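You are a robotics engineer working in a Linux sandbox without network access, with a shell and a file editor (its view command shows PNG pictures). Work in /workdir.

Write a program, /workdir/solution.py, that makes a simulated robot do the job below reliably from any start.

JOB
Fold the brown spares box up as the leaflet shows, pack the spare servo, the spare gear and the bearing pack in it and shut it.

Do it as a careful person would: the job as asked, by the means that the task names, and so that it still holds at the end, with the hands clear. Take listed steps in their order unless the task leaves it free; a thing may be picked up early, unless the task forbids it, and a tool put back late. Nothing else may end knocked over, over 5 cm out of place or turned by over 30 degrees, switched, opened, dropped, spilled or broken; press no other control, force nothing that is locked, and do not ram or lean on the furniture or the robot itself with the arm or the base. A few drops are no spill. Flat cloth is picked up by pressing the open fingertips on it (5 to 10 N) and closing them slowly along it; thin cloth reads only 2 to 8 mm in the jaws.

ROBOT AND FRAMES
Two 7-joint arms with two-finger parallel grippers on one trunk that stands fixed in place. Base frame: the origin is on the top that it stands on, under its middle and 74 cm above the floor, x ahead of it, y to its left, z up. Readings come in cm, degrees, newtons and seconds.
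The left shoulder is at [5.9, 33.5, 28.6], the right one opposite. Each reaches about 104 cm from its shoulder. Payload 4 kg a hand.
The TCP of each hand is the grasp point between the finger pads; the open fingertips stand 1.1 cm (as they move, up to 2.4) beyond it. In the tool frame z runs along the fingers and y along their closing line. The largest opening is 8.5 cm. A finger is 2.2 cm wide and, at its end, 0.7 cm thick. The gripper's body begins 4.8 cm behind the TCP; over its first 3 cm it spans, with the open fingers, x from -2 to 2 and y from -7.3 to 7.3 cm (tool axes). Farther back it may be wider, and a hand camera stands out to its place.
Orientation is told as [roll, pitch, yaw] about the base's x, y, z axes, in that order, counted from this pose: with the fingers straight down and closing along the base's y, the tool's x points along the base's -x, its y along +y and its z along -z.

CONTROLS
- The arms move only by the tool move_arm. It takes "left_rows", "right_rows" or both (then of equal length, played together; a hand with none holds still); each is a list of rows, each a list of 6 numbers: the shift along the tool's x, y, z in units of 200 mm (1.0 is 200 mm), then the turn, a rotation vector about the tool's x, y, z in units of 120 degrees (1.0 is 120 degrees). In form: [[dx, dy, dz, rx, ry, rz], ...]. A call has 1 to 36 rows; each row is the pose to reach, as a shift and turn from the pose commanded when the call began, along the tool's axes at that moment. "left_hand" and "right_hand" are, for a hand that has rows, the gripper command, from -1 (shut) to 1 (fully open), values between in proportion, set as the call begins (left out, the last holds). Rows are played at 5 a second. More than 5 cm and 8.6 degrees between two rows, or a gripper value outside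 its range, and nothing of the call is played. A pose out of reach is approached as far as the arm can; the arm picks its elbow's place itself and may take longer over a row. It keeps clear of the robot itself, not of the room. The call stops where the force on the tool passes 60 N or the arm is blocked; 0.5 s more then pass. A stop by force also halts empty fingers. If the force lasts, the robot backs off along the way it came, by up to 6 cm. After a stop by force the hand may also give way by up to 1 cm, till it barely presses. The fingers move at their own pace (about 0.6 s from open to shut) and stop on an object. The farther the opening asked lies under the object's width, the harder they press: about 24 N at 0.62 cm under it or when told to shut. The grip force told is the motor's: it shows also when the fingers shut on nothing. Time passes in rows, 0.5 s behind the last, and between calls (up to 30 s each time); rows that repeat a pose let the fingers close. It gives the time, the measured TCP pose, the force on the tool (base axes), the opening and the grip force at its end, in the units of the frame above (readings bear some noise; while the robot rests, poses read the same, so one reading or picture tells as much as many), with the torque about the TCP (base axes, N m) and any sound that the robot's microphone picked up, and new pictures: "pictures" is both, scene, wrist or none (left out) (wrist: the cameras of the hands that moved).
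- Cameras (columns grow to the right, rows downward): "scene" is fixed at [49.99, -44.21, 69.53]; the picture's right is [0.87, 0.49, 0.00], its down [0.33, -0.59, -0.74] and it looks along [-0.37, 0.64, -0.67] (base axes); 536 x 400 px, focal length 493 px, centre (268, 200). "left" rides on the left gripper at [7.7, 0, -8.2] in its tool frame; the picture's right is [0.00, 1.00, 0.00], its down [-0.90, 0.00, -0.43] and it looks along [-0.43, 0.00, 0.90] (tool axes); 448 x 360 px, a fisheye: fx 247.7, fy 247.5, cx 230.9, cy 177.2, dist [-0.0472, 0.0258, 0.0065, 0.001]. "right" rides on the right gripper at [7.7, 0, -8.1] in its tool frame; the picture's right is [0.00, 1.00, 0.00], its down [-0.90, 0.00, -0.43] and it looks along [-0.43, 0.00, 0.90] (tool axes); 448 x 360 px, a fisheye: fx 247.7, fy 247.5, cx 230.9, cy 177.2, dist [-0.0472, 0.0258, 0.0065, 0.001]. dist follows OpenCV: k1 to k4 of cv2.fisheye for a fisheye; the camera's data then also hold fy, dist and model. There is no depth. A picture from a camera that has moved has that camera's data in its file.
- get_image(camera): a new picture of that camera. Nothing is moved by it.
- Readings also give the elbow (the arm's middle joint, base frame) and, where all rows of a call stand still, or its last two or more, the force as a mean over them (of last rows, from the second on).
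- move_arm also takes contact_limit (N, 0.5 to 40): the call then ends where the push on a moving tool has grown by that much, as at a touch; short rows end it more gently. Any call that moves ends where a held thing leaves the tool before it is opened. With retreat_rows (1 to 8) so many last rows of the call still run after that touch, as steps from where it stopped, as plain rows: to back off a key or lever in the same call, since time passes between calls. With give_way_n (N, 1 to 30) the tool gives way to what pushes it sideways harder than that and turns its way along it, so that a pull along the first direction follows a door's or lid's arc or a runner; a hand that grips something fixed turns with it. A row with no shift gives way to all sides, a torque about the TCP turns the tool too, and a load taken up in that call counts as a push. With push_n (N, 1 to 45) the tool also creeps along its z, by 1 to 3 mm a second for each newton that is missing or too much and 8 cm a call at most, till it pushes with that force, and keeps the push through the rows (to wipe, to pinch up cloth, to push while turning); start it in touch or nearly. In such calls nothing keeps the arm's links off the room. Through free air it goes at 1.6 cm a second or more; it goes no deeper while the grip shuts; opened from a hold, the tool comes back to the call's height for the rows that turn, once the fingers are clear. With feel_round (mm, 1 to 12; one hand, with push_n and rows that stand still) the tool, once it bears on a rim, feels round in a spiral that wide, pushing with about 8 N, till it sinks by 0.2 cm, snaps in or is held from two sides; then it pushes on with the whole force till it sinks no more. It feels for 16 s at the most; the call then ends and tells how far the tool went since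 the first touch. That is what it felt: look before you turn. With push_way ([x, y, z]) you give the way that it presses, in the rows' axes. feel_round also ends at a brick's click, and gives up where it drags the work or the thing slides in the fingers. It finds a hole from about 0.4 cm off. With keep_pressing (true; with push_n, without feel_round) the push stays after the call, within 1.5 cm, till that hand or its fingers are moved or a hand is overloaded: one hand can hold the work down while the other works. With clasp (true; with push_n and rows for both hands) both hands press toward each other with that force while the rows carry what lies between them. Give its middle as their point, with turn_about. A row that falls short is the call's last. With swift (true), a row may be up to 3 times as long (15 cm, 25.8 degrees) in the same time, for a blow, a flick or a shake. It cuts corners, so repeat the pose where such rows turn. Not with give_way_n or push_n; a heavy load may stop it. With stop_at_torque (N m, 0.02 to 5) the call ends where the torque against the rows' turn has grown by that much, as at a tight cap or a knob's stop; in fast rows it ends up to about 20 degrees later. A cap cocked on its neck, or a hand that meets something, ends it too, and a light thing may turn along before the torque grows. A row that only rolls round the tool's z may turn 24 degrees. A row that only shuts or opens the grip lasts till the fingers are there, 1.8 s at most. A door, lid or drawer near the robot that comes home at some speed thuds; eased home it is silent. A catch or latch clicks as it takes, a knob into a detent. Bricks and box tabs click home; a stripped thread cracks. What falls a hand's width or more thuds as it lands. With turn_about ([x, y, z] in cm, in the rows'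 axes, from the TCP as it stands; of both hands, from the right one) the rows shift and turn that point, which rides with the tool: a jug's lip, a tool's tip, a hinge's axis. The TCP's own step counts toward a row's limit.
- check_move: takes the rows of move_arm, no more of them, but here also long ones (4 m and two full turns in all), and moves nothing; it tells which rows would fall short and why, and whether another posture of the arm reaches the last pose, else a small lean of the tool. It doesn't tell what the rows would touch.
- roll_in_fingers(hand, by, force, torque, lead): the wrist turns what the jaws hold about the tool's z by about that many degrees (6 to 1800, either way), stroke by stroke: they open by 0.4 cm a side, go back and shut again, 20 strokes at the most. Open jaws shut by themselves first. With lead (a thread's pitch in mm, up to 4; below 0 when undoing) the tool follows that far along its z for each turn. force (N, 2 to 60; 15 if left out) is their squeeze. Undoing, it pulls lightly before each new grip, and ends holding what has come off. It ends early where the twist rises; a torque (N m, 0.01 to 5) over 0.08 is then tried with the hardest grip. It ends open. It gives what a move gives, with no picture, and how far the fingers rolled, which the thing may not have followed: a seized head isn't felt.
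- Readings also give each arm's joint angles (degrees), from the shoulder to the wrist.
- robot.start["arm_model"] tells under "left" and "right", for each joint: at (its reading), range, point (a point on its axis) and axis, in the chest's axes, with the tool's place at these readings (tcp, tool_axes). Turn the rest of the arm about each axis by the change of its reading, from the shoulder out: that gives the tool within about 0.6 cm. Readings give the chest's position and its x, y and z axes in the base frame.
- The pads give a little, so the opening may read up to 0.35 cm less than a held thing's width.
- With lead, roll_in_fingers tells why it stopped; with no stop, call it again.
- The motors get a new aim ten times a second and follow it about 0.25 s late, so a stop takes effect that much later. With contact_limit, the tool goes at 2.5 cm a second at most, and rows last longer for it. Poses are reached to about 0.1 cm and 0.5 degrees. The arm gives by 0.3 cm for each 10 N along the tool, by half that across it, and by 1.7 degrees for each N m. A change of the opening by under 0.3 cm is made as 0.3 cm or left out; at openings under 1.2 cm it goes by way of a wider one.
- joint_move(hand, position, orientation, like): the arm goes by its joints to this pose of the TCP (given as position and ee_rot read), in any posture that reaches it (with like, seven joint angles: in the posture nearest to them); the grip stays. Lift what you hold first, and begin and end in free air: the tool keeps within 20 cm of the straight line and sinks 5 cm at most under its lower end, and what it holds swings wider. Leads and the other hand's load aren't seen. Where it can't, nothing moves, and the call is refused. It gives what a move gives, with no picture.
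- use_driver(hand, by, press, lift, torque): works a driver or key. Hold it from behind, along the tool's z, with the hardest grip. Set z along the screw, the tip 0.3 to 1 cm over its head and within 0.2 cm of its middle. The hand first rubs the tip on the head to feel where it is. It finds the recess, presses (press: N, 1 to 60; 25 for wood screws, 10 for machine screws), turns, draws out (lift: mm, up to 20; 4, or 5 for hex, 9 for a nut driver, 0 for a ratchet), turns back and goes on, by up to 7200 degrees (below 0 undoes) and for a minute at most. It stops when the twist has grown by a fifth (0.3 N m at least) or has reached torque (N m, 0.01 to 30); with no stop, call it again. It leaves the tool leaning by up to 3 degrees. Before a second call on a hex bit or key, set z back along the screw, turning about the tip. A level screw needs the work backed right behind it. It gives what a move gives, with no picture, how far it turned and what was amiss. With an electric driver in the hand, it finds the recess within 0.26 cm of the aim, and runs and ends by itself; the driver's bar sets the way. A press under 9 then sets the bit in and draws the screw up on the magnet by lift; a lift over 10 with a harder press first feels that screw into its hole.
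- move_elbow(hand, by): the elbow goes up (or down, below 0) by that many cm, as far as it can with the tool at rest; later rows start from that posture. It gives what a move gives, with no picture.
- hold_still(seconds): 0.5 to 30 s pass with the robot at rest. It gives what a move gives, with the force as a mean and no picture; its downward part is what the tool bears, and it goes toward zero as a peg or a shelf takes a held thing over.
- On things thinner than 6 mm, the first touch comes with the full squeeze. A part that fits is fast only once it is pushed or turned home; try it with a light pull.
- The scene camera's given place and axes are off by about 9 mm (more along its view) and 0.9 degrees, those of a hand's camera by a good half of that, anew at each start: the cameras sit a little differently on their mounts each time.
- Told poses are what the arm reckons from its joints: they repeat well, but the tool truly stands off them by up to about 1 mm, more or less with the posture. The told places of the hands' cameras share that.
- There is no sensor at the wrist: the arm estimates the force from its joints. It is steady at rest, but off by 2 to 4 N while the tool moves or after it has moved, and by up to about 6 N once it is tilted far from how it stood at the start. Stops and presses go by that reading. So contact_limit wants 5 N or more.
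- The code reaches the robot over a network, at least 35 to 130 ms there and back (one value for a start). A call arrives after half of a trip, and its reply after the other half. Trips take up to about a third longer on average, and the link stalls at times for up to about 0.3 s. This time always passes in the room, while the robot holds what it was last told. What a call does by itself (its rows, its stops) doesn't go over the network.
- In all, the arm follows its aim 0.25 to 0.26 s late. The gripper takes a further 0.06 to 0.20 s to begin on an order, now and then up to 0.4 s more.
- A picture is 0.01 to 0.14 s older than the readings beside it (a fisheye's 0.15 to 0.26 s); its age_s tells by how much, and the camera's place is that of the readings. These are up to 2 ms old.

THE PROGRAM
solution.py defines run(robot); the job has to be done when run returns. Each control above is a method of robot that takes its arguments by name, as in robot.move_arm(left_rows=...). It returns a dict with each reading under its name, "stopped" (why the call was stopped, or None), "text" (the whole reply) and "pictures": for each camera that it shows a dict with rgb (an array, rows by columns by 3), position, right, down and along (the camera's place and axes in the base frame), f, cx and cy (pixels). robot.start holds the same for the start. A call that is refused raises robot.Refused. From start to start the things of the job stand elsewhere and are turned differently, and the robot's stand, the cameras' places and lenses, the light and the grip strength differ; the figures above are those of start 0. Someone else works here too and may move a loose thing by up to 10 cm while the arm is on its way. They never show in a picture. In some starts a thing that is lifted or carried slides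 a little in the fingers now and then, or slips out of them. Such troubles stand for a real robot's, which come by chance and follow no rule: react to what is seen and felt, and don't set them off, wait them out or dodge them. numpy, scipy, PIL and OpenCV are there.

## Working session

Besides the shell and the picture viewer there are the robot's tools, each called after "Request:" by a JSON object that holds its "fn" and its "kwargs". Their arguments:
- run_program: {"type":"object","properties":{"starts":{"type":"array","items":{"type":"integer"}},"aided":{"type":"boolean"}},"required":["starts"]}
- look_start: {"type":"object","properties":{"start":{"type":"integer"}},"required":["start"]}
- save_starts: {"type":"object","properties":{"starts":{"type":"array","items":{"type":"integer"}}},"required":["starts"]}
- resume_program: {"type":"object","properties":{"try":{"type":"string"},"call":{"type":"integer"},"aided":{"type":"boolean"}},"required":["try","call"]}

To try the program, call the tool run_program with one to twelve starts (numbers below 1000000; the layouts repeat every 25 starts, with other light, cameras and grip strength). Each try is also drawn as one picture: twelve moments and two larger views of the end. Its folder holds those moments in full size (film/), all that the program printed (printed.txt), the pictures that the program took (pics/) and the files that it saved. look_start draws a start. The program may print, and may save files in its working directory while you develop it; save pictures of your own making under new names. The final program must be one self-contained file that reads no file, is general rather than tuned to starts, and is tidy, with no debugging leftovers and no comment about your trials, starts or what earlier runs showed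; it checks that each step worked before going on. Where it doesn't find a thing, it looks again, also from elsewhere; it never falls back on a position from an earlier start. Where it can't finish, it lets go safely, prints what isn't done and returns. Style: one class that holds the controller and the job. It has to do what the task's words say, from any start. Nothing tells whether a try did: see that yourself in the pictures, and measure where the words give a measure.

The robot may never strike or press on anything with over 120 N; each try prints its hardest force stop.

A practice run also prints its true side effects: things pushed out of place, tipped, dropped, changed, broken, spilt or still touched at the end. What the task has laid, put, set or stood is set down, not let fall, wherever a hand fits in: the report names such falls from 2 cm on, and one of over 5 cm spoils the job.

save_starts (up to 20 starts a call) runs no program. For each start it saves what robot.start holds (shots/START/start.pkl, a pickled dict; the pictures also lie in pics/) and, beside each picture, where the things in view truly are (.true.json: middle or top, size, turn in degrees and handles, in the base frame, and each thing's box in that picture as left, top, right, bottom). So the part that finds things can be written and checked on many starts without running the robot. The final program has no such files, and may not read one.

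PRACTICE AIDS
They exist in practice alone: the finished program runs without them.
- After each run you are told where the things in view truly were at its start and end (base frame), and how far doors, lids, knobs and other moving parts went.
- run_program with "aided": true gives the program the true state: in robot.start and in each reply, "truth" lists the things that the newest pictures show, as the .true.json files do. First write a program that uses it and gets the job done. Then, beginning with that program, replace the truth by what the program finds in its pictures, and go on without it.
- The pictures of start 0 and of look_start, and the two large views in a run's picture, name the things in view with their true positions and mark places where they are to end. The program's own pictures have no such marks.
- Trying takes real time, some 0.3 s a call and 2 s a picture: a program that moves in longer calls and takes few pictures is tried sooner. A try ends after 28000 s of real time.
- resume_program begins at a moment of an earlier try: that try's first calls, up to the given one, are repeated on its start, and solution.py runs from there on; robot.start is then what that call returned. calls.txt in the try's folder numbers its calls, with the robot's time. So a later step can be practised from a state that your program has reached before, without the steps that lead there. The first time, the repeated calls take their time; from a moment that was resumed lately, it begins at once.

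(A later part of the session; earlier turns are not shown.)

```bash
cd /workdir && cat src/b_moves.py src/c_ctrl.py src/d_plan.py
```

```text
# ------------------------------------------------------------------------- strokes of one hand
class Stroke:
    """One movement in the box frame, in those variants that keep the hand off the card.

    places[i, j] and turns[i, j] are the tool's pose for variant i at point j, states[j] the creases
    there.  The hand's first `touching` balls are meant to meet the card; `margin` is what the
    others should keep.
    """

    def __init__(self, turns, places, states, cost, openings=0.0, touching=FINGER_BALLS + 2, margin=(0.8, -0.3)):
        self.states, self.openings = states, np.broadcast_to(openings, len(states))
        turns = np.broadcast_to(turns if turns.ndim == 4 else turns[:, None], places.shape + (3,))
        gaps = []
        for j, state in enumerate(states):
            centres, radii = hand_balls(places[:, j], turns[:, j], self.openings[j])
            gaps.append((card_distance(centres[:, touching:], state) - radii[touching:]).min(-1))
        cost = cost + shortfall(np.min(gaps, 0), *margin)
        keep = np.isfinite(cost)
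        self.turns, self.places, self.cost = turns[keep], places[keep], cost[keep]
        self.samples = np.unique([0, *np.linspace(1, len(states) - 1, 5).astype(int)])


def leanings(cameras, tilts, leans):
    """Every combination as tool orientations, with its tilt."""
    combos = np.array([(c, t, l) for c in cameras for t in tilts for l in (leans if t else leans[:1])], float)
    return tool_turn(*combos.T), combos[:, 1]


def finger_reach(turns, normal):
    """How far the shut fingertips stand out from their axis along a direction."""
    x, y = np.abs(turns[..., 0] @ normal), np.abs(turns[..., 1] @ normal)
    return np.maximum(1.1 * x + 0.6 * y, 0.6 * x + 1.1 * y)


def crease_stroke(angles, name, hinge, length, top):
    """Lift a flat panel by its edge with the shut fingers and swing it over to the angle top.

    The fingers are aimed inside the edge's arc, so that they bear on the edge and friction lifts it.
    """
    outward = PANELS[name][2]
    azimuth = azimuth_of(outward)
    turns, tilts = leanings([azimuth, azimuth + 180], [0, 12, 24], [azimuth + 90, azimuth - 90])
    swing = np.append(np.arange(0.0, top, 5.0), top)
    radius = length - np.interp(swing, [0, 30, 75], [0.5, 0.7, 1.0])
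    skin = np.interp(swing, [45, 90], [0.0, CARD / 2])
    sin, cos = np.sin(np.radians(swing)), np.cos(np.radians(swing))
    out = np.concatenate([[length + 0.8] * 2, radius * cos + skin * sin]) + 1.1
    up = np.concatenate([[6.0, 0.0], radius * sin + skin * (1 - cos)])
    tips = np.array([*hinge, 0.0]) + out[:, None] * outward + up[:, None] * Z
    places = tips + (0.6 * np.sin(np.radians(tilts))[:, None] * Z - TIP * turns[..., 2])[:, None]
    return Stroke(turns, places, [{**angles, name: a} for a in [0, 0, *swing]], 0.15 * tilts)


def ear_stroke(angles, name, top):
    """Sweep an ear inward with the shut fingers, low down and near its end."""
    side, end = (1 if name.startswith("right") else -1), PANELS[name][2]
    turns, tilts = leanings(range(0, 360, 45), [0, 10], [90 - 90 * side, azimuth_of(end)])
    hinge = np.array([9.75 * side, 7.33 * end[1], 1.8])
    swing = np.array([-22, -22, *np.arange(-10, top, 10.0), top])
    places = []
    for a in np.radians(swing):
        along, normal = end * np.cos(a) - side * X * np.sin(a), end * np.sin(a) + side * X * np.cos(a)
        places.append(hinge + 4.2 * along + (finger_reach(turns, normal)[:, None] + CARD / 2) * normal - TIP * turns[..., 2])
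    places = np.stack(places, 1)
    places[:, 0, 2] += 5.5
    return Stroke(turns, places, [{**angles, name: max(a, 0)} for a in swing], 0.25 * tilts)


def raise_stroke(angles):
    """Push on the lid's creased flap with the shut fingers: friction swings the back wall up."""
    swing = np.array([0, 0, 0, *np.arange(4.0, 101.0, 4.0)])
    lid = np.interp(swing, [0, 12, 40], [0.0, 6.0, 11.0])
    flap = np.interp(swing, [0, 8, 40], [88.0, 85.0, 68.0])
    states = [{**angles, "back wall": s - l, "lid": l, "lid flap": f} for s, l, f in zip(swing, lid, flap)]
    tips = np.array([on_panel(state, "lid flap", 0.0, 29.0, 0.0) for state in states]) + 1.1 * Y
    tips[:2] += [[0.0, 4.0, 5.0], [0.0, 4.0, 0.0]]
    states[:2] = [angles, angles]
    turns, tilts = leanings([90, -90], [0, 12, 24], [0, 180])
    places = tips + (0.6 * np.sin(np.radians(tilts))[:, None] * Z - TIP * turns[..., 2])[:, None]
    return Stroke(turns, places, states, 0.1 * tilts)


def hold_stroke(states, spots):
    """Press the shut fingers on one of some spots of a flat panel."""
    turns, tilts = leanings(range(0, 360, 60), [0, 20, 35], list(range(0, 360, 45)))
    sag = np.maximum(1.1 * np.abs(turns[:, 2, 0]) + 0.6 * np.abs(turns[:, 2, 1]), 0.0)
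    tips = np.array([[x, y, CARD] for x, y in spots])[:, None] + sag[:, None] * Z - TIP * turns[..., 2]
    places = tips.reshape(-1, 1, 3) + np.array([6.0, 3.0] + [0.0] * len(states))[:, None] * Z
    return Stroke(np.tile(turns, (len(spots), 1, 1)), places, [states[0]] * 2 + list(states),
                  np.tile(0.04 * np.abs(tilts - 15), len(spots)), touching=0, margin=(2.0, 0.6))


def shortfall(value, wanted, least):
    """A cost that grows as a margin falls under what is wanted, and is infinite under the least."""
    return np.where(value < least, np.inf, 6.0 * np.clip((wanted - value) / (wanted - least), 0.0, 1.0) ** 2)


def shut_stroke(angles):
    """Push the lid over from behind with the shut fingers, until it lies on the walls."""
    first = angles["back wall"] + angles["lid"]
    swing = np.array([first - 12, first - 12, *np.linspace(first, 180, 30)])
    wall = np.minimum(swing - np.interp(swing, [first, first + 15], [angles["lid"], 10.0]), 90.0)
    states = [{**angles, "back wall": w, "lid": s - w} for w, s in zip(wall, swing)]
    turns, places, cost = [], [], []
    for x in (-4, 0, 4):
        edge = np.array([on_panel(state, "lid", x, 26.94, 0.0) for state in states])
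        face = np.array([on_panel(state, "lid", x, 24.0, 0.0) for state in states])
        tips = np.where(swing[:, None] < 90, edge - 2.9 * Z, face) + 1.1 * Y
        for camera in (90, -90):
            for tilt, lean in ((0, 0), (15, 0), (15, 180), (15, 90)):
                turn = tool_turn(camera, tilt, lean)
                place = tips - TIP * turn[:, 2]
                place[0] += 5.0 * Z
                turns.append(turn), places.append(place), cost.append(0.05 * tilt)
    return Stroke(np.array(turns), np.array(places), states, np.array(cost))


def brace_stroke(states):
    """Press the shut fingers down and inward on the front wall's top, so that the box cannot tip."""
    turns = np.array([spin(X, 28.0) @ tool_turn(camera, tilt, lean) for camera in range(0, 360, 90)
                      for tilt, lean in ((0, 0), (20, 0), (20, 180))])
    spots = np.array([[x, -7.9, 5.1] for x in (-5, 0, 5)])
    places = (spots[:, None] - TIP * turns[..., 2]).reshape(-1, 1, 3)
    places = places - np.array([6.0, 3.0] + [0.0] * len(states))[:, None] * BRACE
    return Stroke(np.tile(turns, (len(spots), 1, 1)), places, [states[0]] * 2 + list(states),
                  np.repeat(0.1 * np.abs(spots[:, 0]), len(turns)), margin=(1.5, 0.3))


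class Unfinished(Exception):
    """A step that could not be done."""


class BoxPacker:
    """The controller of both arms, what is known of the table, and the job."""

    def __init__(self, robot):
        self.robot = robot
        self.reading = robot.start
        self.position, self.turn = {}, {}       # the poses last commanded
        for hand in HANDS:
            self.resync(hand)
        self.pose = None                        # the box: x, y, yaw
        self.angles = {}                        # its creases
        self.items = {}                         # name -> x, y, yaw
        self.leaflet = None                     # x, y, yaw
        self.table = None
        self.plans = {}
        self.sounds = []
        self.random = np.random.default_rng(0)

    # ---------------------------------------------------------------------------- moving a hand
    def measured(self, hand):
        turn = Rotation.from_euler("xyz", self.reading[hand + "_ee_rot"], degrees=True).as_matrix()
        return np.array(self.reading[hand + "_position"], float), turn @ TOOL_DOWN

    def resync(self, hand):
        self.position[hand], self.turn[hand] = self.measured(hand)

    def opening(self, hand):
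        return float(self.reading[hand + "_opening"])

    def force(self, hand):
        return np.array(self.reading[hand + "_wrist_force"], float)

    def wait(self, seconds):
        self.reading = self.robot.hold_still(seconds=seconds)

    def play(self, hand, poses, opening=None, **options):
        """Run the hand through poses.  Returns why it stopped early, or None."""
        poses = list(poses)
        poses[:1] = self.line((self.position[hand], self.turn[hand]), poses[0], 4.8)
        if opening is not None:
            options[hand + "_hand"] = float(np.clip(opening / 4.25 - 1.0, -1.0, 1.0))
        while poses:
            batch, start, turn = poses[:36], self.position[hand], self.turn[hand]
            rows = [[*(turn.T @ (p - start) / 20.0), *(Rotation.from_matrix(turn.T @ r).as_rotvec(degrees=True) / 120.0)]
                    for p, r in batch]
            self.reading = self.robot.move_arm(**{hand + "_rows": np.array(rows).tolist()}, **options)
            stopped = self.reading["stopped"]
            self.log(hand, batch)
            if stopped or "out of reach" in self.reading["text"]:
                self.resync(hand)
                return stopped or "out of reach"
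            self.position[hand], self.turn[hand] = batch[-1]
            poses = poses[36:]
        return None

    def line(self, start, end, step=4.0):
        """Poses along a straight line between two poses, without the first."""
        twist = Rotation.from_matrix(start[1].T @ end[1]).as_rotvec()
        count = int(max(1, np.ceil(np.linalg.norm(end[0] - start[0]) / step),
                        np.ceil(np.degrees(np.linalg.norm(twist)) / 7.5)))
        return [(start[0] + (end[0] - start[0]) * t, start[1] @ Rotation.from_rotvec(twist * t).as_matrix())
                for t in np.arange(1, count + 1) / count]

    def follow(self, hand, places, turn=None, step=4.0, **options):
        """Move through places in straight lines."""
        last = (self.position[hand], self.turn[hand])
        poses = []
        for place in places:
            poses += self.line(last, (np.asarray(place, float), last[1] if turn is None else turn), step)
            last = poses[-1]
        return self.play(hand, poses, **options)

    def shift(self, hand, by, **options):
        return self.follow(hand, [self.position[hand] + by], **options)

    def grip(self, hand, opening):
        self.play(hand, [(self.position[hand], self.turn[hand])] * 4, opening=opening)

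    def touch(self, hand, by, limit=5.0, step=0.15):
        """Move until something is felt.  Returns whether it was."""
        return bool(self.shift(hand, np.asarray(by, float), step=step, contact_limit=limit))

    def press(self, hand, force, way=-Z):
        """Press down and keep pressing while the other hand works."""
        self.play(hand, [(self.position[hand], self.turn[hand])] * 8, push_n=force,
                  push_way=(self.turn[hand].T @ way).tolist(), keep_pressing=True)
        self.resync(hand)

    def lift_off(self, hand, height=8.0):
        """End a press and rise."""
        for _ in range(3):
            if not self.shift(hand, 2.0 * Z, step=0.5):
                break
        self.resync(hand)
        self.shift(hand, height * Z)

    # ------------------------------------------------------------------------------- clearances
    def room_gap(self, balls, items=True):
        """How far an arm's balls keep from the table, the robot's posts, the leaflet and the items."""
        centres, radii = balls
        gap = centres[..., 2] + 1.0
        gap[..., :FINGER_BALLS] = 99.0
        for a, b, radius in POSTS:
            gap = np.minimum(gap, segment_distance(centres, a, b) - radius)
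        if self.leaflet is not None:
            gap = np.minimum(gap, leaflet_distance(self.leaflet, centres))
        for x, y, _ in self.items.values() if items else ():
            gap = np.minimum(gap, np.linalg.norm(centres - [x, y, 0.5], axis=-1) - 3.3)
        return (gap - radii).min(-1)

    def standing_balls(self, hand):
        return arm_balls(hand, *self.measured(hand), self.opening(hand), np.array(self.reading[hand + "_elbow"]))

    def free_gap(self, hand, position, turn, opening):
        """How far an arm in free air keeps from everything, the box and the other arm included."""
        balls = arm_balls(hand, position, turn, opening)
        gap = np.minimum(self.room_gap(balls), ball_gap(balls, self.standing_balls(OTHER[hand])))
        gap = np.minimum(gap, (balls[0][..., 2] - balls[1]).min(-1) - 0.5)
        if self.pose is not None:
            gap = np.minimum(gap, (card_distance(to_local(self.pose, balls[0]), self.angles) - balls[1]).min(-1))
        return gap

    def route(self, hand, start, goal, opening):
        """Joint sets from start to goal that keep clear, by way of raised places if need be."""
        def sweep(a, b):
            ends = arm_pose(hand, np.array([a, b]))[0]
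            count = int(max(np.abs(b - a).sum() / 6, np.linalg.norm(ends[1] - ends[0]) / 1.5)) + 2
            return np.linspace(a, b, count)

        def slack(joints):
            places, turns = arm_pose(hand, joints)
            near = np.linalg.norm(places[:, None] - ends, axis=-1) + np.abs(joints[:, None] - [start, goal]).max(-1) / 8
            wanted = np.minimum(3.0, (end_gaps - 0.4 + 0.15 * near).min(-1))
            return (self.free_gap(hand, places, turns, opening) - wanted).min()

        ends, end_turns = arm_pose(hand, np.array([start, goal]))
        end_gaps = self.free_gap(hand, ends, end_turns, opening)
        for attempt in range(300):
            vias = []
            if attempt:
                spread = 0.0 if attempt < 4 else min(25.0, 0.4 * attempt)
                rise = 6.0 * attempt if attempt < 4 else self.random.uniform(0, 30)
                places = ends + rise * Z + self.random.normal(0, 1, (2, 3)) * [spread, spread, 0]
                vias = arm_joints(hand, places, end_turns)
                vias[:, 3:] += self.random.normal(0, spread, (2, 3))
                vias = list(np.clip(vias, JOINT_LOW, JOINT_HIGH))
            stops = [start, *vias, goal]
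            joints = np.concatenate([sweep(a, b) for a, b in zip(stops, stops[1:])])
            if slack(joints) >= 0:
                return joints
        return None

    def posture(self, hand):
        """The arm's six planned joints as they read, and how far its elbow is swung aside."""
        angles = np.array(self.reading[hand + "_joint angles"], float)
        return np.delete(angles, 2) * JOINT_SIGN[hand], angles[2]

    def settle_posture(self, hand, position, turn):
        like = np.insert(arm_joints(hand, position, turn) * JOINT_SIGN[hand], 2, 0.0)
        orientation = Rotation.from_matrix(turn @ TOOL_DOWN.T).as_euler("xyz", degrees=True)
        try:
            self.reading = self.robot.joint_move(hand=hand, position=position.tolist(),
                                                 orientation=orientation.tolist(), like=like.tolist())
        except self.robot.Refused:
            return False
        self.resync(hand)
        return True

    def travel(self, hand, position, turn, opening=None):
        """Go through free air to a pose."""
        position = np.asarray(position, float)
        start = arm_joints(hand, self.position[hand], self.turn[hand])
        width = self.opening(hand) if opening is None else max(opening, self.opening(hand))
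        joints = self.route(hand, start, arm_joints(hand, position, turn), width)
        if joints is None:
            raise Unfinished(f"the {hand} arm finds no clear way")
        poses = [(self.position[hand], self.turn[hand])]
        dense = list(zip(*arm_pose(hand, joints))) + [(position, turn)]
        for here, ahead in zip(dense, dense[1:] + [None]):
            if ahead is None or len(self.line(poses[-1], ahead, 4.5)) > 1:
                poses += self.line(poses[-1], here, 4.5)
        stopped = self.play(hand, poses[1:], opening=opening)
        if stopped:
            raise Unfinished(f"the {hand} arm was stopped on its way ({stopped})")
        self.resync(hand)
        self.follow(hand, [position], turn)

    # --------------------------------------------------------------------------------- planning
    def stroke_costs(self, hand, pose, stroke, points):
        """What each orientation of a stroke costs this arm with the box at pose, and the arm's balls."""
        places = to_world(pose, stroke.places[:, points])
        turns = spin(Z, pose[2]) @ stroke.turns[:, points]
        joints = arm_joints(hand, places, turns)
        across = -np.sign(SHOULDER[hand][1]) * places[:, -1, 1]
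        cost = stroke.cost + shortfall(joint_room(joints).min(-1), 12.0, 0.0) + 0.08 * np.maximum(across + 5.0, 0.0)
        cost += 2.0 * (np.abs(joints[..., 5]).max(-1) / 90.0) ** 2
        cost[np.abs(np.diff(joints, axis=1)).max((1, 2), initial=0) > 100] = np.inf
        keep = np.flatnonzero(np.isfinite(cost))
        centres, radii = arm_balls(hand, places[keep], turns[keep], stroke.openings[points].max(),
                                   elbow_place(hand, joints[keep]))
        cost = cost[keep] + shortfall(self.room_gap((centres, radii)).min(-1), 4.0, 1.0)
        clear = np.isfinite(cost)
        return keep[clear], cost[clear], (centres[clear], radii)

    def assign(self, pose, work, hold):
        """The best way to do a stroke while the other hand holds: cost, hand, and both orientations."""
        best = (np.inf, None, None, None)
        for hand in HANDS:
            works, work_cost, (work_balls, work_radii) = self.stroke_costs(hand, pose, work, work.samples)
            if not len(works) or work_cost.min() > best[0]:
                continue
            holds, hold_cost, (hold_balls, hold_radii) = self.stroke_costs(OTHER[hand], pose, hold, [0, -1])
            if not len(holds):
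                continue
            cost = work_cost[:, None] + hold_cost
            spines = cdist(work_balls[:, 1::2][:, :, SPINE].reshape(-1, 3), hold_balls[:, -1, SPINE].reshape(-1, 3))
            apart = spines.reshape(len(works), -1, len(holds), len(SPINE)).min((1, 3))
            order = np.argsort(cost + 0.06 * np.clip(22.0 - apart, 0.0, None) ** 2, axis=None)[:80]
            i, k = np.unravel_index(order, cost.shape)
            gap = ball_gap((work_balls[i], work_radii), (hold_balls[k, -1:], hold_radii)).min(-1)
            total = cost[i, k] + shortfall(gap, 5.0, 1.5)
            n = int(np.argmin(total))
            if total[n] < best[0]:
                best = (float(total[n]), hand, works[i[n]], holds[k[n]])
        return best

    def placed(self, stroke, index):
        """A stroke's places and tool orientations in the base frame."""
        return to_world(self.pose, stroke.places[index]), spin(Z, self.pose[2]) @ stroke.turns[index]

    def park(self, hand):
        """Take an arm up and away from the box."""
        side = 1 if hand == "left" else -1
        options = []
        for azimuth in range(-20, 81, 20):
            for reach in (30, 40):
                place = SHOULDER[hand] * [1, 1, 0] + reach * heading(side * azimuth) + 30 * Z
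                turn = tool_turn(side * azimuth)
                away = np.linalg.norm(place[:2] - self.pose[:2]) if self.pose is not None else 40.0
                gap = self.free_gap(hand, place, turn, self.opening(hand))
                options.append((min(away, 45.0) + 4 * min(gap, 8.0) - 0.05 * abs(azimuth), place, turn))
        self.travel(hand, *max(options, key=lambda option: option[0])[1:])

    def take_hold(self, hand, hold, index, force):
        places, turns = self.placed(hold, index)
        self.travel(hand, places[0], turns[0], opening=0.0)
        way = unit(places[-1] - places[0])
        self.follow(hand, [places[-1] - 0.8 * way])
        if not self.touch(hand, 1.8 * way):
            raise Unfinished("the card was not felt under the holding hand")
        self.press(hand, force, way)
```

```bash
cd /workdir && cat src/b_vision.py
```

```text
# --------------------------------------------------------------------------------------- vision
def chroma(rgb):
    """Brightness, and the shares of red over green and of green over blue."""
    light = rgb.sum(-1) + 20.0
    return light, (rgb[..., 0] - rgb[..., 1]) / light, (rgb[..., 1] - rgb[..., 2]) / light


def colour_gains(pictures):
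    """The gains that take a camera's colour cast out, judged by the teal table top."""
    rgb = np.concatenate([picture["rgb"].reshape(-1, 3) for picture in pictures]).astype(float)
    light, warm, yellow = chroma(rgb)
    teal = (warm < -0.07) & (yellow > -0.03) & (yellow < 0.08) & (light > 120)
    if teal.sum() < 2000:
        return np.ones(3)
    gains = TABLE_COLOUR / np.median(rgb[teal], 0)
    return (gains / gains[1]) ** [0.5, 1.0, 1.0]


def make_view(camera, picture, gains, mount, robot_balls):
    """A picture with its camera's data and its pixels sorted by colour, without the robot's own parts."""
    rgb = cv2.GaussianBlur((picture["rgb"] * gains).astype(np.float32), (0, 0), 0.7)
    view = SimpleNamespace(
        camera=camera, mount=mount, redness=rgb[..., 0] - rgb[..., 1], size=np.array(rgb.shape[1::-1]),
        position=np.array(picture["position"], float), axes=np.array([picture[k] for k in ("right", "down", "along")]),
        focal=np.array([picture["f"], picture.get("fy", picture["f"])]), centre=np.array([picture["cx"], picture["cy"]]),
        dist=np.array(picture["dist"]) if picture.get("model") == "fisheye" else None)
    hidden = np.zeros(rgb.shape[:2], np.uint8)
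    for centre, radius in zip(*robot_balls):
        sight = centre - view.position
        if sight @ view.axes[2] > 0.3 * np.linalg.norm(sight) and np.linalg.norm(sight) > 1.5 * radius:
            across = unit(np.cross(sight, view.axes[0]))
            rim = centre + 1.1 * radius * spin(unit(sight), np.arange(0.0, 360.0, 30.0)) @ across
            cv2.fillConvexPoly(hidden, np.clip(project(view, rim), -2e3, 2e3).astype(np.int32), 1)
    view.hidden = hidden > 0
    light, warm, yellow = chroma(rgb)
    colours = {"card": (warm > 0.03) & (warm < 0.17) & (yellow > 0.06) & (yellow < 0.19) & (light > 90),
               "paper": (warm > -0.02) & (warm < 0.12) & (yellow > 0.0) & (yellow < 0.18) & (light > 200)}
    view.colours = {name: mask & ~view.hidden for name, mask in colours.items()}
    view.colours.update({"table": (warm < -0.04) & (yellow > -0.01) & (yellow < 0.07) & (light > 70),
                         "spare servo": (yellow < -0.03) & (warm < 0.01) & (light > 130),
                         "spare gear": (warm > 0.2) & (yellow < 0.12) & (light > 70),
                         "bearing pack": (yellow > 0.21) & (warm > 0.02) & (warm < 0.25) & (light > 110)})
    view.shade = np.log(light)
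    return view


def camera_frame(view):
    """The camera's place and axes, with the error of its mount taken out."""
    return view.position + view.mount[:3] @ view.axes, Rotation.from_rotvec(view.mount[3:], degrees=True).as_matrix() @ view.axes


def lens_stretch(dist, angle):
    return 1.0 + angle ** 2 * np.polyval(dist[::-1], angle ** 2)


def project(view, points):
    position, axes = camera_frame(view)
    local = (points - position) @ axes.T
    if view.dist is None:
        scale = 1.0 / np.maximum(local[..., 2], 1e-3)
    else:
        radius = np.maximum(np.hypot(local[..., 0], local[..., 1]), 1e-9)
        angle = np.minimum(np.arctan2(radius, local[..., 2]), 1.4)
        scale = angle * lens_stretch(view.dist, angle) / radius
    return view.centre + view.focal * local[..., :2] * scale[..., None]


def unproject(view, pixels, height):
    """Where the rays of pixels meet a level plane; far away if they do not."""
    position, axes = camera_frame(view)
    flat = (pixels - view.centre) / view.focal
    depth = np.ones(flat.shape[:-1])
    if view.dist is not None:
        angle = radius = np.maximum(np.linalg.norm(flat, axis=-1), 1e-9)
        for _ in range(5):
            angle = radius / lens_stretch(view.dist, angle)
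        depth = radius / np.tan(angle)
    rays = np.concatenate([flat, depth[..., None]], -1) @ axes
    return position + rays * ((height - position[2]) / np.minimum(rays[..., 2], -1e-3))[..., None]


def sample(image, pixels):
    """An image's values at pixels; zero outside it."""
    pixels = np.clip(pixels, -9.0, 9e3)
    return map_coordinates(image.astype(np.float32), [pixels[..., 1], pixels[..., 0]], order=1)


def inside(polygon, points):
    """How far points lie inside a convex, anticlockwise polygon."""
    along = unit(np.roll(polygon, -1, 0) - polygon)
    offset = points[..., None, :2] - polygon
    return (along[:, 0] * offset[..., 1] - along[:, 1] * offset[..., 0]).min(-1)


def find_table(views):
    """The corners of the table top, anticlockwise."""
    bare = np.zeros(GROUND.shape[:2], np.uint8)
    for view in views:
        seen = cv2.erode(view.colours["table"].astype(np.uint8), np.ones((3, 3), np.uint8))
        near = np.linalg.norm(GROUND - view.position, axis=-1) < 2.5 * view.position[2]
        bare |= (sample(seen, project(view, GROUND)) > 0.9) & near
    count, labels, stats, _ = cv2.connectedComponentsWithStats(cv2.morphologyEx(bare, cv2.MORPH_OPEN, np.ones((5, 5), np.uint8)))
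    large = [n for n in range(1, count) if stats[n, cv2.CC_STAT_AREA] > 200]
    if not large:
        return None
    corners = cv2.boxPoints(cv2.minAreaRect(GROUND[np.isin(labels, large)][:, :2].astype(np.float32))).astype(float)
    return corners if inside(corners, corners.mean(0)) > 0 else corners[::-1]


def over_table(view, table):
    """The pixels that would show the table if nothing stood on it."""
    return inside(table, unproject(view, np.stack(np.meshgrid(*map(np.arange, view.size)), -1), 0.0)) > 1.0


def search(views, evidence, points, weights, allowed, yaws):
    """Slide a set of weighted points over the table.  Returns poses that the evidence favours, best first."""
    rows, columns = np.nonzero(allowed)
    low, high = np.array([rows.min(), columns.min()]), np.array([rows.max(), columns.max()]) + 1
    reach = int(np.linalg.norm(points[:, :2], axis=1).max()) + 2
    ground = GROUND[0, 0] + np.stack(np.meshgrid(*[np.arange(a - reach, b + reach) for a, b in zip(low, high)], [0.0],
                                                 indexing="ij"), -1)[:, :, 0]
    levels = np.round(points[:, 2])
    maps = {}
    for z in np.unique(levels):
        votes = np.array([sample(image, project(view, ground + z * Z)) for view, image in zip(views, evidence)])
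        maps[z] = votes.sum(0) / ((np.abs(votes) > 0.2).sum(0, dtype=np.float32) + 0.5)
    barred = np.where(allowed[low[0]:high[0], low[1]:high[1]], 0.0, -np.inf).astype(np.float32)
    peaks = []
    for yaw in yaws:
        score = barred.copy()
        for (i, j), z, weight in zip(np.round(points @ spin(Z, yaw).T)[:, :2].astype(int) + reach, levels, weights):
            score += np.float32(weight) * maps[z][i:i + score.shape[0], j:j + score.shape[1]]
        cell = np.unravel_index(np.argmax(score), score.shape)
        peaks.append((score[cell], np.array([*GROUND[tuple(low + cell)][:2], yaw])))
    poses = []
    for _, pose in sorted(peaks, key=lambda peak: -peak[0]):
        if all(abs(wrap(pose[2] - other[2])) > 20 for other in poses):
            poses.append(pose)
    return poses


def find_walls(views, table):
    """The table's sides that run along a white wall: a point and the inward normal of each."""
    walls = []
    for a, b in zip(table, np.roll(table, -1, 0)):
        inward = np.cross(Z, unit(np.append(b - a, 0.0)))
        points = np.linspace([*a, 0.0], [*b, 0.0], 30) - 4.0 * inward + np.array([1.0, 4.0, 7.0])[:, None, None] * Z
        white, seen = 0.0, 1.0
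        for view in (view for view in views if view.camera in HANDS):
            pixels = project(view, points)
            white += sample(view.colours["paper"] & ~view.colours["card"], pixels).sum()
            seen += sample(~view.hidden, pixels).sum()
        if white > 0.45 * seen:
            walls.append((np.append(a, 0.0), inward))
    return walls


def find_leaflet(views, table, walls):
    """The easel's pose, with its back to a wall: its face must show paper, and the table must show round it."""
    face = [(x, EASEL_SLOPE * z - 9.65, z) for x in np.linspace(-20, 20, 9) for z in (1, 4, 10, 18, 25)]
    beside = [(x, EASEL_SLOPE * z - 9.65, z) for x in (-22.5, 22.5) for z in (1, 4, 10, 18)]
    before = [(x, -11.0, 0) for x in np.linspace(-20, 20, 9)]
    evidence = []
    for view in views:
        white = (view.colours["paper"] & ~view.colours["card"]).astype(np.uint8)
        printed = cv2.morphologyEx(white, cv2.MORPH_CLOSE, np.ones((25, 25), np.uint8)) & view.colours["card"]
        evidence.append((white | printed) * (0.5 + 0.5 * over_table(view, table)) - view.colours["table"] * 4.0)
    weights = [1.0] * len(face) + [-0.25] * len(beside + before)
    yaws = [yaw for yaw in range(-180, 180, 2) if not walls or any(heading(yaw - 90.0) @ inward > 0.75 for _, inward in walls)]
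    return search(views, evidence, np.array(face + beside + before), weights, inside(table, GROUND) > 8, yaws)[0]


def outline_points(spacing):
    """Points round every panel of the flat blank: name -> (points, outward directions)."""
    found = {}
    for name, (_, _, _, outline) in PANELS.items():
        corners = np.array([[x, y, 0.0] for x, y in outline])
        sense = np.sign(cv2.contourArea(corners[:, :2].astype(np.float32), oriented=True))
        points, outward = [], []
        for a, b in zip(corners, np.roll(corners, -1, 0)):
            length = np.linalg.norm(b - a)
            for t in np.linspace(0.5, length - 0.5, int(length / spacing) + 1) / length if length > 1.5 else ():
                points.append(a + t * (b - a)), outward.append(sense * np.cross(unit(b - a), Z))
        found[name] = (np.array(points), np.array(outward))
    return found


RIM = outline_points(0.8)
RIM_PANEL = np.concatenate([[n] * len(points) for n, (points, _) in enumerate(RIM.values())])
RIM_POINT, RIM_OUTWARD = (np.concatenate(part) for part in zip(*RIM.values()))


def folded(pose, angles, panels, points):
    """Points of the flat blank, each on the panel of that number, in the base frame."""
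    rotations, shifts = (np.array(part) for part in zip(*fold(angles).values()))
    return to_world(pose, np.einsum("nij,...nj->...ni", rotations[panels], points) + shifts[panels])


def search_box(views, table, angles, near=None):
    """The box's likeliest poses, anywhere on the table or within some way of a pose."""
    within, beyond = (folded((0, 0, 0), angles, RIM_PANEL, RIM_POINT + step * RIM_OUTWARD)[::2] for step in (-0.7, 1.5))
    beyond = beyond[(beyond[:, 2] < 1.0) & (cdist(beyond[:, :2], within[:, :2]).min(1) > 2.0)]
    beyond = beyond[(np.abs(beyond[:, 0]) > 10.0) | (np.abs(beyond[:, 1]) > 8.0)]
    evidence = [(view.colours["card"] & over_table(view, table)) - 1.5 * view.colours["table"] for view in views]
    allowed, yaws = inside(table, GROUND) > 2, np.arange(-180.0, 180.0, 4.0)
    if near is not None:
        allowed &= np.linalg.norm(GROUND[..., :2] - near[:2], axis=-1) < 16
        yaws = near[2] + np.arange(-45.0, 46.0, 3.0)
    return search(views, evidence, np.concatenate([within, beyond]), [1.0] * len(within) + [-1.0] * len(beyond), allowed, yaws)


def silhouette(view, pose, angles):
    """The box's edges that this view shows against the background: panels, flat points, pixels, normals."""
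    faces = np.array([0.0, CARD])[:, None, None] * Z
    edge, within, ahead = (project(view, folded(pose, angles, RIM_PANEL, RIM_POINT + step + faces))
                           for step in (0.0, -0.3 * RIM_OUTWARD, 0.1 * np.cross(Z, RIM_OUTWARD)))
    normals = unit((ahead - edge)[0, :, ::-1] * [1, -1])
    normals *= np.sign(((edge - within)[0] * normals).sum(-1))[:, None]
    upper = ((edge[1] - edge[0]) * normals).sum(-1) > 0
    pixels = np.where(upper[:, None], edge[1], edge[0])
    mask = np.zeros(view.size[::-1], np.uint8)
    for n, (_, _, _, outline) in enumerate(PANELS.values()):
        corners = np.array([[x, y, CARD / 2] for x, y in outline])
        loop = np.linspace(corners, np.roll(corners, -1, 0), 6, axis=1).reshape(-1, 3)
        loop = project(view, folded(pose, angles, np.full(len(loop), n), loop))
        cv2.fillPoly(mask, [np.round(np.clip(loop, -2e3, 2e3) * 8).astype(np.int32)], 1, shift=3)
    covered = sample(mask, pixels + np.array([2.0, 3.5, 5.0])[:, None, None] * normals).max(0) > 0.5
    keep = ~covered & (pixels > 4).all(-1) & (pixels < view.size - 5).all(-1)
    return RIM_PANEL[keep], (RIM_POINT + upper[:, None] * CARD * Z)[keep], pixels[keep], normals[keep]


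def match_edges(view, pose, angles, reach):
    """Look along each silhouette normal, within reach cm, for the step from card to table.

    Returns the edges for which one was found, with the pixels found, and how many edges are
    at odds with the picture: they have the table on both sides or nowhere near.
    """
    panels, points, pixels, normals = silhouette(view, pose, angles)
    scale = view.focal[0] / np.linalg.norm(folded(pose, angles, panels, points) - view.position, axis=-1)
    span = np.maximum(reach * scale, 2.0)
    steps = np.arange(-np.ceil(span.max(initial=2.0)) - 4, np.ceil(span.max(initial=2.0)) + 4.1, 0.5)
    line = pixels[:, None] + steps[:, None] * normals[:, None]
    redness, card, table = (sample(image, line) for image in (view.redness, view.colours["card"], view.colours["table"]))
    slope = np.roll(redness, 2, 1) - np.roll(redness, -2, 1)
    valid = (np.roll(card, 6, 1) > 0.5) & (np.roll(table, -6, 1) > 0.5) & (np.abs(steps) <= span[:, None])
    valid &= (slope >= np.roll(slope, 1, 1)) & (slope >= np.roll(slope, -1, 1)) & (slope > 6)
    at = np.argmin(np.where(valid, np.abs(steps), 1e3), axis=1)
    found, rows = valid.any(1), np.arange(len(at))
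    before, peak, after = (slope[rows, (at + k) % len(steps)] for k in (-1, 0, 1))
    offset = steps[at] + 0.25 * (before - after) / np.minimum(before - 2 * peak + after, -1e-6)
    middle = len(steps) // 2
    missing = ~found & (table[:, middle - 8:middle - 3].min(1) > 0.5)
    return (panels[found], points[found], (pixels + offset[:, None] * normals)[found], normals[found]), panels[missing]


def fit_box(views, pose, angles, free, reaches=(1.5, 0.8, 0.4, 0.3), tune=False):
    """Fit the box's pose and its free creases (name -> how far each may be off) to the views' edges.

    With tune, the errors of the cameras' mounts are fitted too, and left in the views.
    """
    cameras = sorted({view.camera for view in views}) if tune else []
    start = np.concatenate([pose, [angles.get(name, 0.0) for name in free], np.zeros(6 * len(cameras))])
    leeway = np.concatenate([[5.0, 5.0, 15.0], list(free.values()), *(MOUNT_ERROR[camera] for camera in cameras)])

    def unpack(values):
        for view in views if tune else ():
            view.mount = values[3 + len(free):].reshape(-1, 6)[cameras.index(view.camera)]
        return values[:3], {**angles, **dict(zip(free, values[3:]))}

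    def errors(values):
        state = unpack(values)
        edges = [((project(view, folded(*state, panels, points)) - pixels) * normals).sum(-1)
                 for view, ((panels, points, pixels, normals), _) in zip(views, matches)]
        return np.concatenate([*edges, 2.0 * (values - start) / leeway])

    values = start
    for reach in reaches:
        matches = [match_edges(view, *unpack(values), reach) for view in views]
        result = least_squares(errors, values, loss="soft_l1", f_scale=max(0.7, 3.0 * reach), x_scale=leeway, max_nfev=8)
        values = result.x
    pose, angles = unpack(values)
    doubt = 2.0 * np.sqrt(np.diag(np.linalg.inv(result.jac.T @ result.jac)))
    found = np.bincount(np.concatenate([edges[0] for edges, _ in matches]), minlength=len(PANELS))
    missing = np.bincount(np.concatenate([panels for _, panels in matches]), minlength=len(PANELS))
    return SimpleNamespace(pose=pose, angles=angles, found=dict(zip(PANELS, found)), missing=dict(zip(PANELS, missing)),
                           doubt=dict(zip(["x", "y", "yaw", *free], doubt)), error=np.median(np.abs(result.fun)))


def item_corners(name):
    """The corners of the coloured part of an item."""
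    length, width, heights = ITEMS[name].patch
    if name == "spare gear":
        ring = heading(np.arange(0.0, 360.0, 15.0)) * length / 2
    else:
        ring = np.array([[x * length / 2, y * width / 2, 0.0] for x in (-1, 1) for y in (-1, 1)])
    return np.concatenate([ring + z * Z for z in heights])


def find_item(views, name, table):
    """An item's pose from the view that shows it best, and how good that is in cm; None if none does."""
    directions, corners = heading(np.arange(0.0, 360.0, 15.0))[:, :2], item_corners(name)
    length, width, heights = ITEMS[name].patch
    best = None
    for view in views:
        mask = cv2.morphologyEx(view.colours[name].astype(np.uint8), cv2.MORPH_CLOSE, np.ones((3, 3), np.uint8))
        for contour in cv2.findContours(mask, cv2.RETR_EXTERNAL, cv2.CHAIN_APPROX_NONE)[0]:
            pixels = contour[:, 0].astype(float)
            top = unproject(view, pixels, heights[-1])
            area = cv2.contourArea(cv2.convexHull(top[:, :2].astype(np.float32))) / (length * width)
            cut = pixels.min() < 1 or (pixels > view.size - 2).any() or sample(view.hidden, pixels).mean() > 0.2
            if cut or not 0.4 < area < 3.0 or inside(table, top.mean(0)) < -1:
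                continue
            extent = (pixels @ directions.T).max(0)
            scale = view.focal[0] / np.linalg.norm(top.mean(0) - view.position)

            def errors(values):
                return np.append((project(view, to_world(values, corners)) @ directions.T).max(0) + values[3] - extent, values[3])

            result = min((least_squares(errors, [*top.mean(0)[:2], yaw, 0.0], x_scale=[1, 1, 20, 1], max_nfev=15)
                          for yaw in (0, 60, 120)), key=lambda r: r.cost)
            misfit = np.sqrt(np.mean(result.fun ** 2))
            doubt = (misfit + (1.5 if view.camera == "scene" else 0.8)) / scale
            if misfit < 0.7 + 0.12 * scale and (best is None or doubt < best[1]):
                best = (result.x[:3], doubt, result.x[3] / scale)
    return best
```

```bash
cd /workdir && cat my/dev.py my/mk.sh my/last.sh my/mont.py; for e in 37 38; do echo "## e$e"; cat my/e$e.py; done; cat my/off.py my/t5.py
```

```text
    # dev
    def log(self, hand, batch):
        t=self.reading['text']
        snd=[l for l in t.split('\n') if any(w in l for w in('sound','hear','click','thud','crack'))]
        if snd: print('SOUND',snd)
        st=self.reading['stopped']
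        if st and 'as was asked' not in st: print('STOP',hand,st[:160])
        if 'out of reach' in t: print('SHORT',[l[:200] for l in t.split('\n') if 'reach' in l])
    def rd(s,h,tag=''):
        o=s.reading; q,j3=s.posture(h); qq=arm_joints(h,*s.measured(h))
        print(tag,h,'t',o['t'],'box',np.round(to_local(s.pose,o[h+'_position']),2),'lag',np.round((s.position[h]-o[h+'_position'])@spin(Z,s.pose[2]),2),'F',np.round(s.force(h)@spin(Z,s.pose[2]),1),'op',o[h+'_opening'],'j3',j3,'dq',round(np.abs(q-qq).max()))
    def truth(s,tag='',cams=('scene','left','right')):
        seen={}
        for c in cams:
            for t in s.robot.get_image(camera=c).get('truth',[]):
                n=t['name']
                if 'now' in t: seen[n[17:]]=t['now']
                if n=='brown spares box': s.pose=np.array([*t['centre'][:2],t['yaw']]); s.tilt=t['tilt']
                if n=='box leaflet': s.leaflet=np.array([*t['centre'][:2],t['yaw']])
                if n in('spare servo','spare gear','bearing pack'): s.items[n]=np.array([*t['centre'][:2],t['yaw']])
        ch={k:v for k,v in sorted(seen.items()) if abs(v-s.angles.get(k,0))>0.8}
        s.angles.update(seen)
        print(tag,'TRUE',s.pose,s.tilt,ch)
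    def two(s,work,spots,force=30):
        hold=hold_stroke(work.states[1::max(1,len(work.states)//5)]+work.states[-1:],spots)
        c,h,i,k=s.assign(s.pose,work,hold)
        if h is None: raise Unfinished('no plan')
        print('plan',round(c,1),h,np.round(work.turns[i,-1][:,0],2),np.round(work.turns[i,-1][:,2],2),np.round(work.places[i,-1],1),'hold',np.round(hold.places[k,-1],1),np.round(hold.turns[k,0][:,0],2),np.round(hold.turns[k,0][:,2],2))
        places,turn=s.placed(hold,k); turn=turn[0]
        if s.free_gap(OTHER[h],places[[0,-1]],turn,0).min()<3 and ball_gap(arm_balls(OTHER[h],places[[0,-1]],turn),s.standing_balls(h)).min()<4: s.park(h)
        s.take_hold(OTHER[h],hold,k,force); s.rd(OTHER[h],'hold')
        return (h,*s.placed(work,i))
    def do_ear(s,name,top=140,wait=10):
        h,P,R=s.two(ear_stroke(s.angles,name,top),STRIP); R=R[0]
        s.travel(h,P[0],R,opening=0); s.follow(h,P[1:]); s.top_up(h); s.rd(h,name); s.truth(cams=('scene',h))
        s.wait(wait); s.follow(h,P[:6:-1]); s.shift(h,6*Z); s.lift_off(OTHER[h]); s.truth('done')
    def top_up(s,h):
        goal=s.position[h].copy()
        for _ in range(2):
            lag=goal-s.measured(h)[0]
            if np.linalg.norm(lag)>0.12 and np.linalg.norm(s.force(h))<20: s.shift(h,lag*min(1,0.7/np.linalg.norm(lag)))
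    def carry(s,h,side,y,cam,to):
        R=tool_turn(s.pose[2]+cam); p=to_world(s.pose,[side*9.9,y,4.0])
        s.travel(h,p+6*Z,R,opening=4); s.follow(h,[p]); s.grip(h,0); s.rd(h,'grip')
        s.follow(h,[to_world(to,[side*9.9,y,4.0])],tool_turn(to[2]+cam),step=1.5); s.grip(h,4); s.shift(h,7*Z); s.truth('carried')
    def do_crease(s,name,hinge,L,top,wait,spots,show=()):
        h,P,R=s.two(crease_stroke(s.angles,name,hinge,L,top),spots,35); R=R[0]
        u=spin(Z,s.pose[2])@PANELS[name][2]
        s.travel(h,P[0],R,opening=0); s.follow(h,[P[1]+0.5*Z]); s.touch(h,-1.2*Z); z=s.position[h][2]
        s.touch(h,-1.6*u,step=0.1); s.rd(h,'edge')
        d=u*((s.position[h]-P[1])@u+0.8)+Z*(z-P[1][2]); print('corr',np.round(d,2)); P=P+d
        a=2
        for t in show:
            s.follow(h,P[a:3+t//5]); a=3+t//5; s.rd(h,t); s.truth(cams=('scene',h))
        s.follow(h,P[a:]); s.top_up(h); s.rd(h,top); s.truth(cams=('scene',h))
        return h,P,u
FLOOR=[(x,y) for x in(-5,0,5) for y in(-4,0,4)]
LID=[(x,y) for x in(-4,0,4) for y in(15,19,23)]
STRIP=[(x,y) for x in(-4,4) for y in(-3,3,15,21)]
def best_turn(b,h,tips,cands,avoid=True,opening=0):
    """cands: list of lists of box-frame turns (one per tip)"""
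    best=None; u=spin(Z,b.pose[2])
    for k,c in enumerate(cands):
        R=u@np.broadcast_to(c,(len(tips),3,3)); p=to_world(b.pose,tips)-R[:,:,2]*TIP
        q=arm_joints(h,p,R); j=joint_room(q).min(); B=arm_balls(h,p,R,opening)
        g=min(b.room_gap(B).min(), ball_gap(B,b.standing_balls(OTHER[h])).min() if avoid else 9)
        sc=min(j,15)/3+min(g,4)-2*(np.abs(q[:,5]).max()/90)**2*0.5
        if best is None or sc>best[0]: best=(sc,j,g,k,p,R)
    print('best',h,np.round(best[:4],1)); return best[4:]
def side_hold(work,y=-1.5,upto=26):
    turns,tilts=leanings(range(0,360,45),[20,35],[-20,-45,-70,-110,-135,-160])
    P=[];T=[]; st=work.states[1:upto:4]
    for s in(1,-1):
        for R in turns:
            if -R[0,2]*s<0: continue
            p=np.array([s*9.9,y,4.8])-TIP*R[:,2]
            P.append(p+np.array([6,3]+[0]*len(st))[:,None]*Z); T.append(R)
    return Stroke(np.array(T),np.array(P),[st[0]]*2+st,np.zeros(len(T)),touching=FINGER_BALLS+2,margin=(1.5,0.3))
cd /workdir; cat src/a_geom.py src/b_vision.py src/b_moves.py src/c_ctrl.py src/d_*.py my/dev.py my/$1.py > solution.py; python -m py_compile solution.py
cd /workdir; date; cat $(ls -d runs/* | tail -1)/printed.txt | cut -c1-${1:-220}
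import sys,cv2,numpy as np,glob
# usage: mont.py run names... -> my/m.png
run=sys.argv[1]; ims=[]
for n in sys.argv[2:]:
    for f in sorted(glob.glob(f'runs/{run}*/pics/{n}*.png')):
        im=cv2.imread(f); im=cv2.resize(im,(600,480)); cv2.putText(im,f.split('/')[-1],(5,20),0,0.7,(0,255,255),2); ims.append(im)
c=min(3,len(ims))
while len(ims)%c: ims.append(np.zeros_like(ims[0]))
cv2.imwrite('my/m.png',np.vstack([np.hstack(ims[i:i+c]) for i in range(0,len(ims),c)]))
## e37
def drag(b,to):
    for n in range(5):
        d=np.append(to-b.pose[:2],0); L=np.linalg.norm(d)
        if L<1: break
        d=d/L*min(L/0.75,14)
        tips=np.array([[0,6,0.5],[0,6,0.5]])+np.outer([-0.12,0.88],d@spin(Z,b.pose[2]))
        h='right'
        p,R=best_turn(b,h,tips,[tool_turn(c,t,l) for c in range(0,360,90) for t in(0,20) for l in(0,90)])
        b.travel(h,p[0]+5*Z,R[0],opening=0); b.follow(h,[p[0]+0.6*Z]); b.touch(h,-2*Z)
        way=(R[0].T@-Z).tolist(); p0=b.pose.copy()
        b.play(h,[(b.position[h],b.turn[h])]*5,push_n=12,push_way=way); b.resync(h)
        b.shift(h,d,step=0.7,push_n=12,push_way=way); b.resync(h); b.lift_off(h,5); b.truth('dragged'); print(d,b.pose-p0)
def run(robot):
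    b=BoxPacker(robot); b.truth()
    b.park('left')
    drag(b,np.array([27,-8]))
    for s,name in((1,'right side'),(-1,'left side')):
        h,P,u=b.do_crease(name,(9.65*s,0),4.8,149,0,FLOOR)
        b.wait(15); b.follow(h,P[:16:-1]); b.shift(h,1.5*u+1.0*Z); b.shift(h,5*Z); b.lift_off(OTHER[h]); b.truth('released')
    b.park('left'); b.carry('right',1,0,90,np.array([28,-6,5.]))
    for n in('left front ear','right front ear','right back ear','left back ear'):
        b.do_ear(n,155,15)
## e38
import pickle
def run(robot):
    b=BoxPacker(robot); out=[]; T={}
    def snap(c):
        o=robot.get_image(camera=c); out.append((c,o['pictures'][c]))
        for t in o.get('truth',[]): T[t['name']]=t
    for t in robot.start.get('truth',[]): T[t['name']]=t
    for c,p in robot.start['pictures'].items(): out.append((c,p))
    goal={}
    for h in HANDS:
        d=b.position[h]-SHOULDER[h]; az=azimuth_of(d); r=np.clip(np.hypot(*d[:2]),32,40)
        p=SHOULDER[h]*[1,1,0]+r*heading(az)+44*Z; goal[h]=(p,az)
        print(h,b.follow(h,[b.position[h]+6*Z,p]))
    b.wait(0.5)
    for h in HANDS: snap(h)
    for h in HANDS:
        p,az=goal[h]; print(b.settle_posture(h,p,tool_turn(az)), b.posture(h))
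    b.wait(0.5)
    for c in('left','right','scene'): snap(c)
    pickle.dump((out,T,{k:v for k,v in b.reading.items() if k not in('pictures','truth')}),open('survey.pkl','wb'))
import pickle,time,json,glob
src=open('/workdir/solution.py').read(); exec(src)
class Fake:
    def __init__(s,n): s.start=pickle.load(open(f'/workdir/shots/{n}/start.pkl','rb'))
def true_things(n):
    T={}
    for f in glob.glob(f'/workdir/shots/{n}/pics/*.true.json'):
        for t in json.load(open(f))['things']: T[t['name']]=t
    return T
np.set_printoptions(suppress=True,linewidth=200,precision=2)

def survey_views(n,out,last):
    G={c:colour_gains([p for k,p in out if k==c]) for c in('scene','left','right')}
    b=BoxPacker(Fake(n)); V=[]
    for i,(c,p) in enumerate(out):
        if i==3:
            b.reading=dict(last)
            for h in HANDS: b.reading[h+'_ee_rot']=[0,0,0]
        if i==5: b.reading=last
        B=[post_balls()]+[b.standing_balls(h) for h in HANDS]
        V.append(make_view(c,p,G[c],np.zeros(6),[np.concatenate(x) for x in zip(*B)]))
    return V
exec(open('my/off.py').read())
W={}
for f in sorted(glob.glob('runs/05[34]_start*/survey.pkl')):
    n=int(f.split('start')[1].split('/')[0])
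    out,T,_=pickle.load(open(f,'rb')); t0=time.time()
    V=survey_views(n,out,_)
    table=find_table(V); t1=time.time(); walls=find_walls(V,table); L=find_leaflet(V,table,walls); t2=time.time(); p=search_box(V,table,{}); t3=time.time()
    F=max((fit_box(V,q,{},{},reaches=(1.5,0.8)) for q in p[:3]),key=lambda F:sum(F.found.values())-2*sum(F.missing.values())); F=fit_box(V,F.pose,{},{},tune=True); t4=time.time()
    tp=lambda k:np.array([*T[k]['centre'][:2],T[k]['yaw']]) if k in T else np.full(3,np.nan)
    d=lambda a,k:np.array([*(a-tp(k))[:2],wrap(a[2]-tp(k)[2])])
    s=''
    for k in ITEMS:
        r=find_item(V,k,table)
        if r is None: s+=' None'
        else:
            e=to_local(tp(k),[*r[0][:2],0])[:2]; s+=f' {e} {wrap(2*(r[0][2]-tp(k)[2]))/2:.0f} ({r[1]:.2f} {r[2]:.2f})'
    print(n,np.linalg.norm(table-np.roll(table,1,0),axis=1)[:2].round(),[round(azimuth_of(w[1])) for w in walls],'L',L,d(L,'box leaflet'),'B',d(F.pose,'brown spares box'),round(F.error,2),sum(F.found.values()),sum(F.missing.values()),s,np.diff([t0,t1,t2,t3,t4,time.time()]).round(1) if n==0 else '')
    W[n]=dict(table=table,walls=walls,leaflet=L,pose=F.pose,items={k:tp(k) for k in ITEMS})
pickle.dump(W,open('my/world.pkl','wb'))
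```

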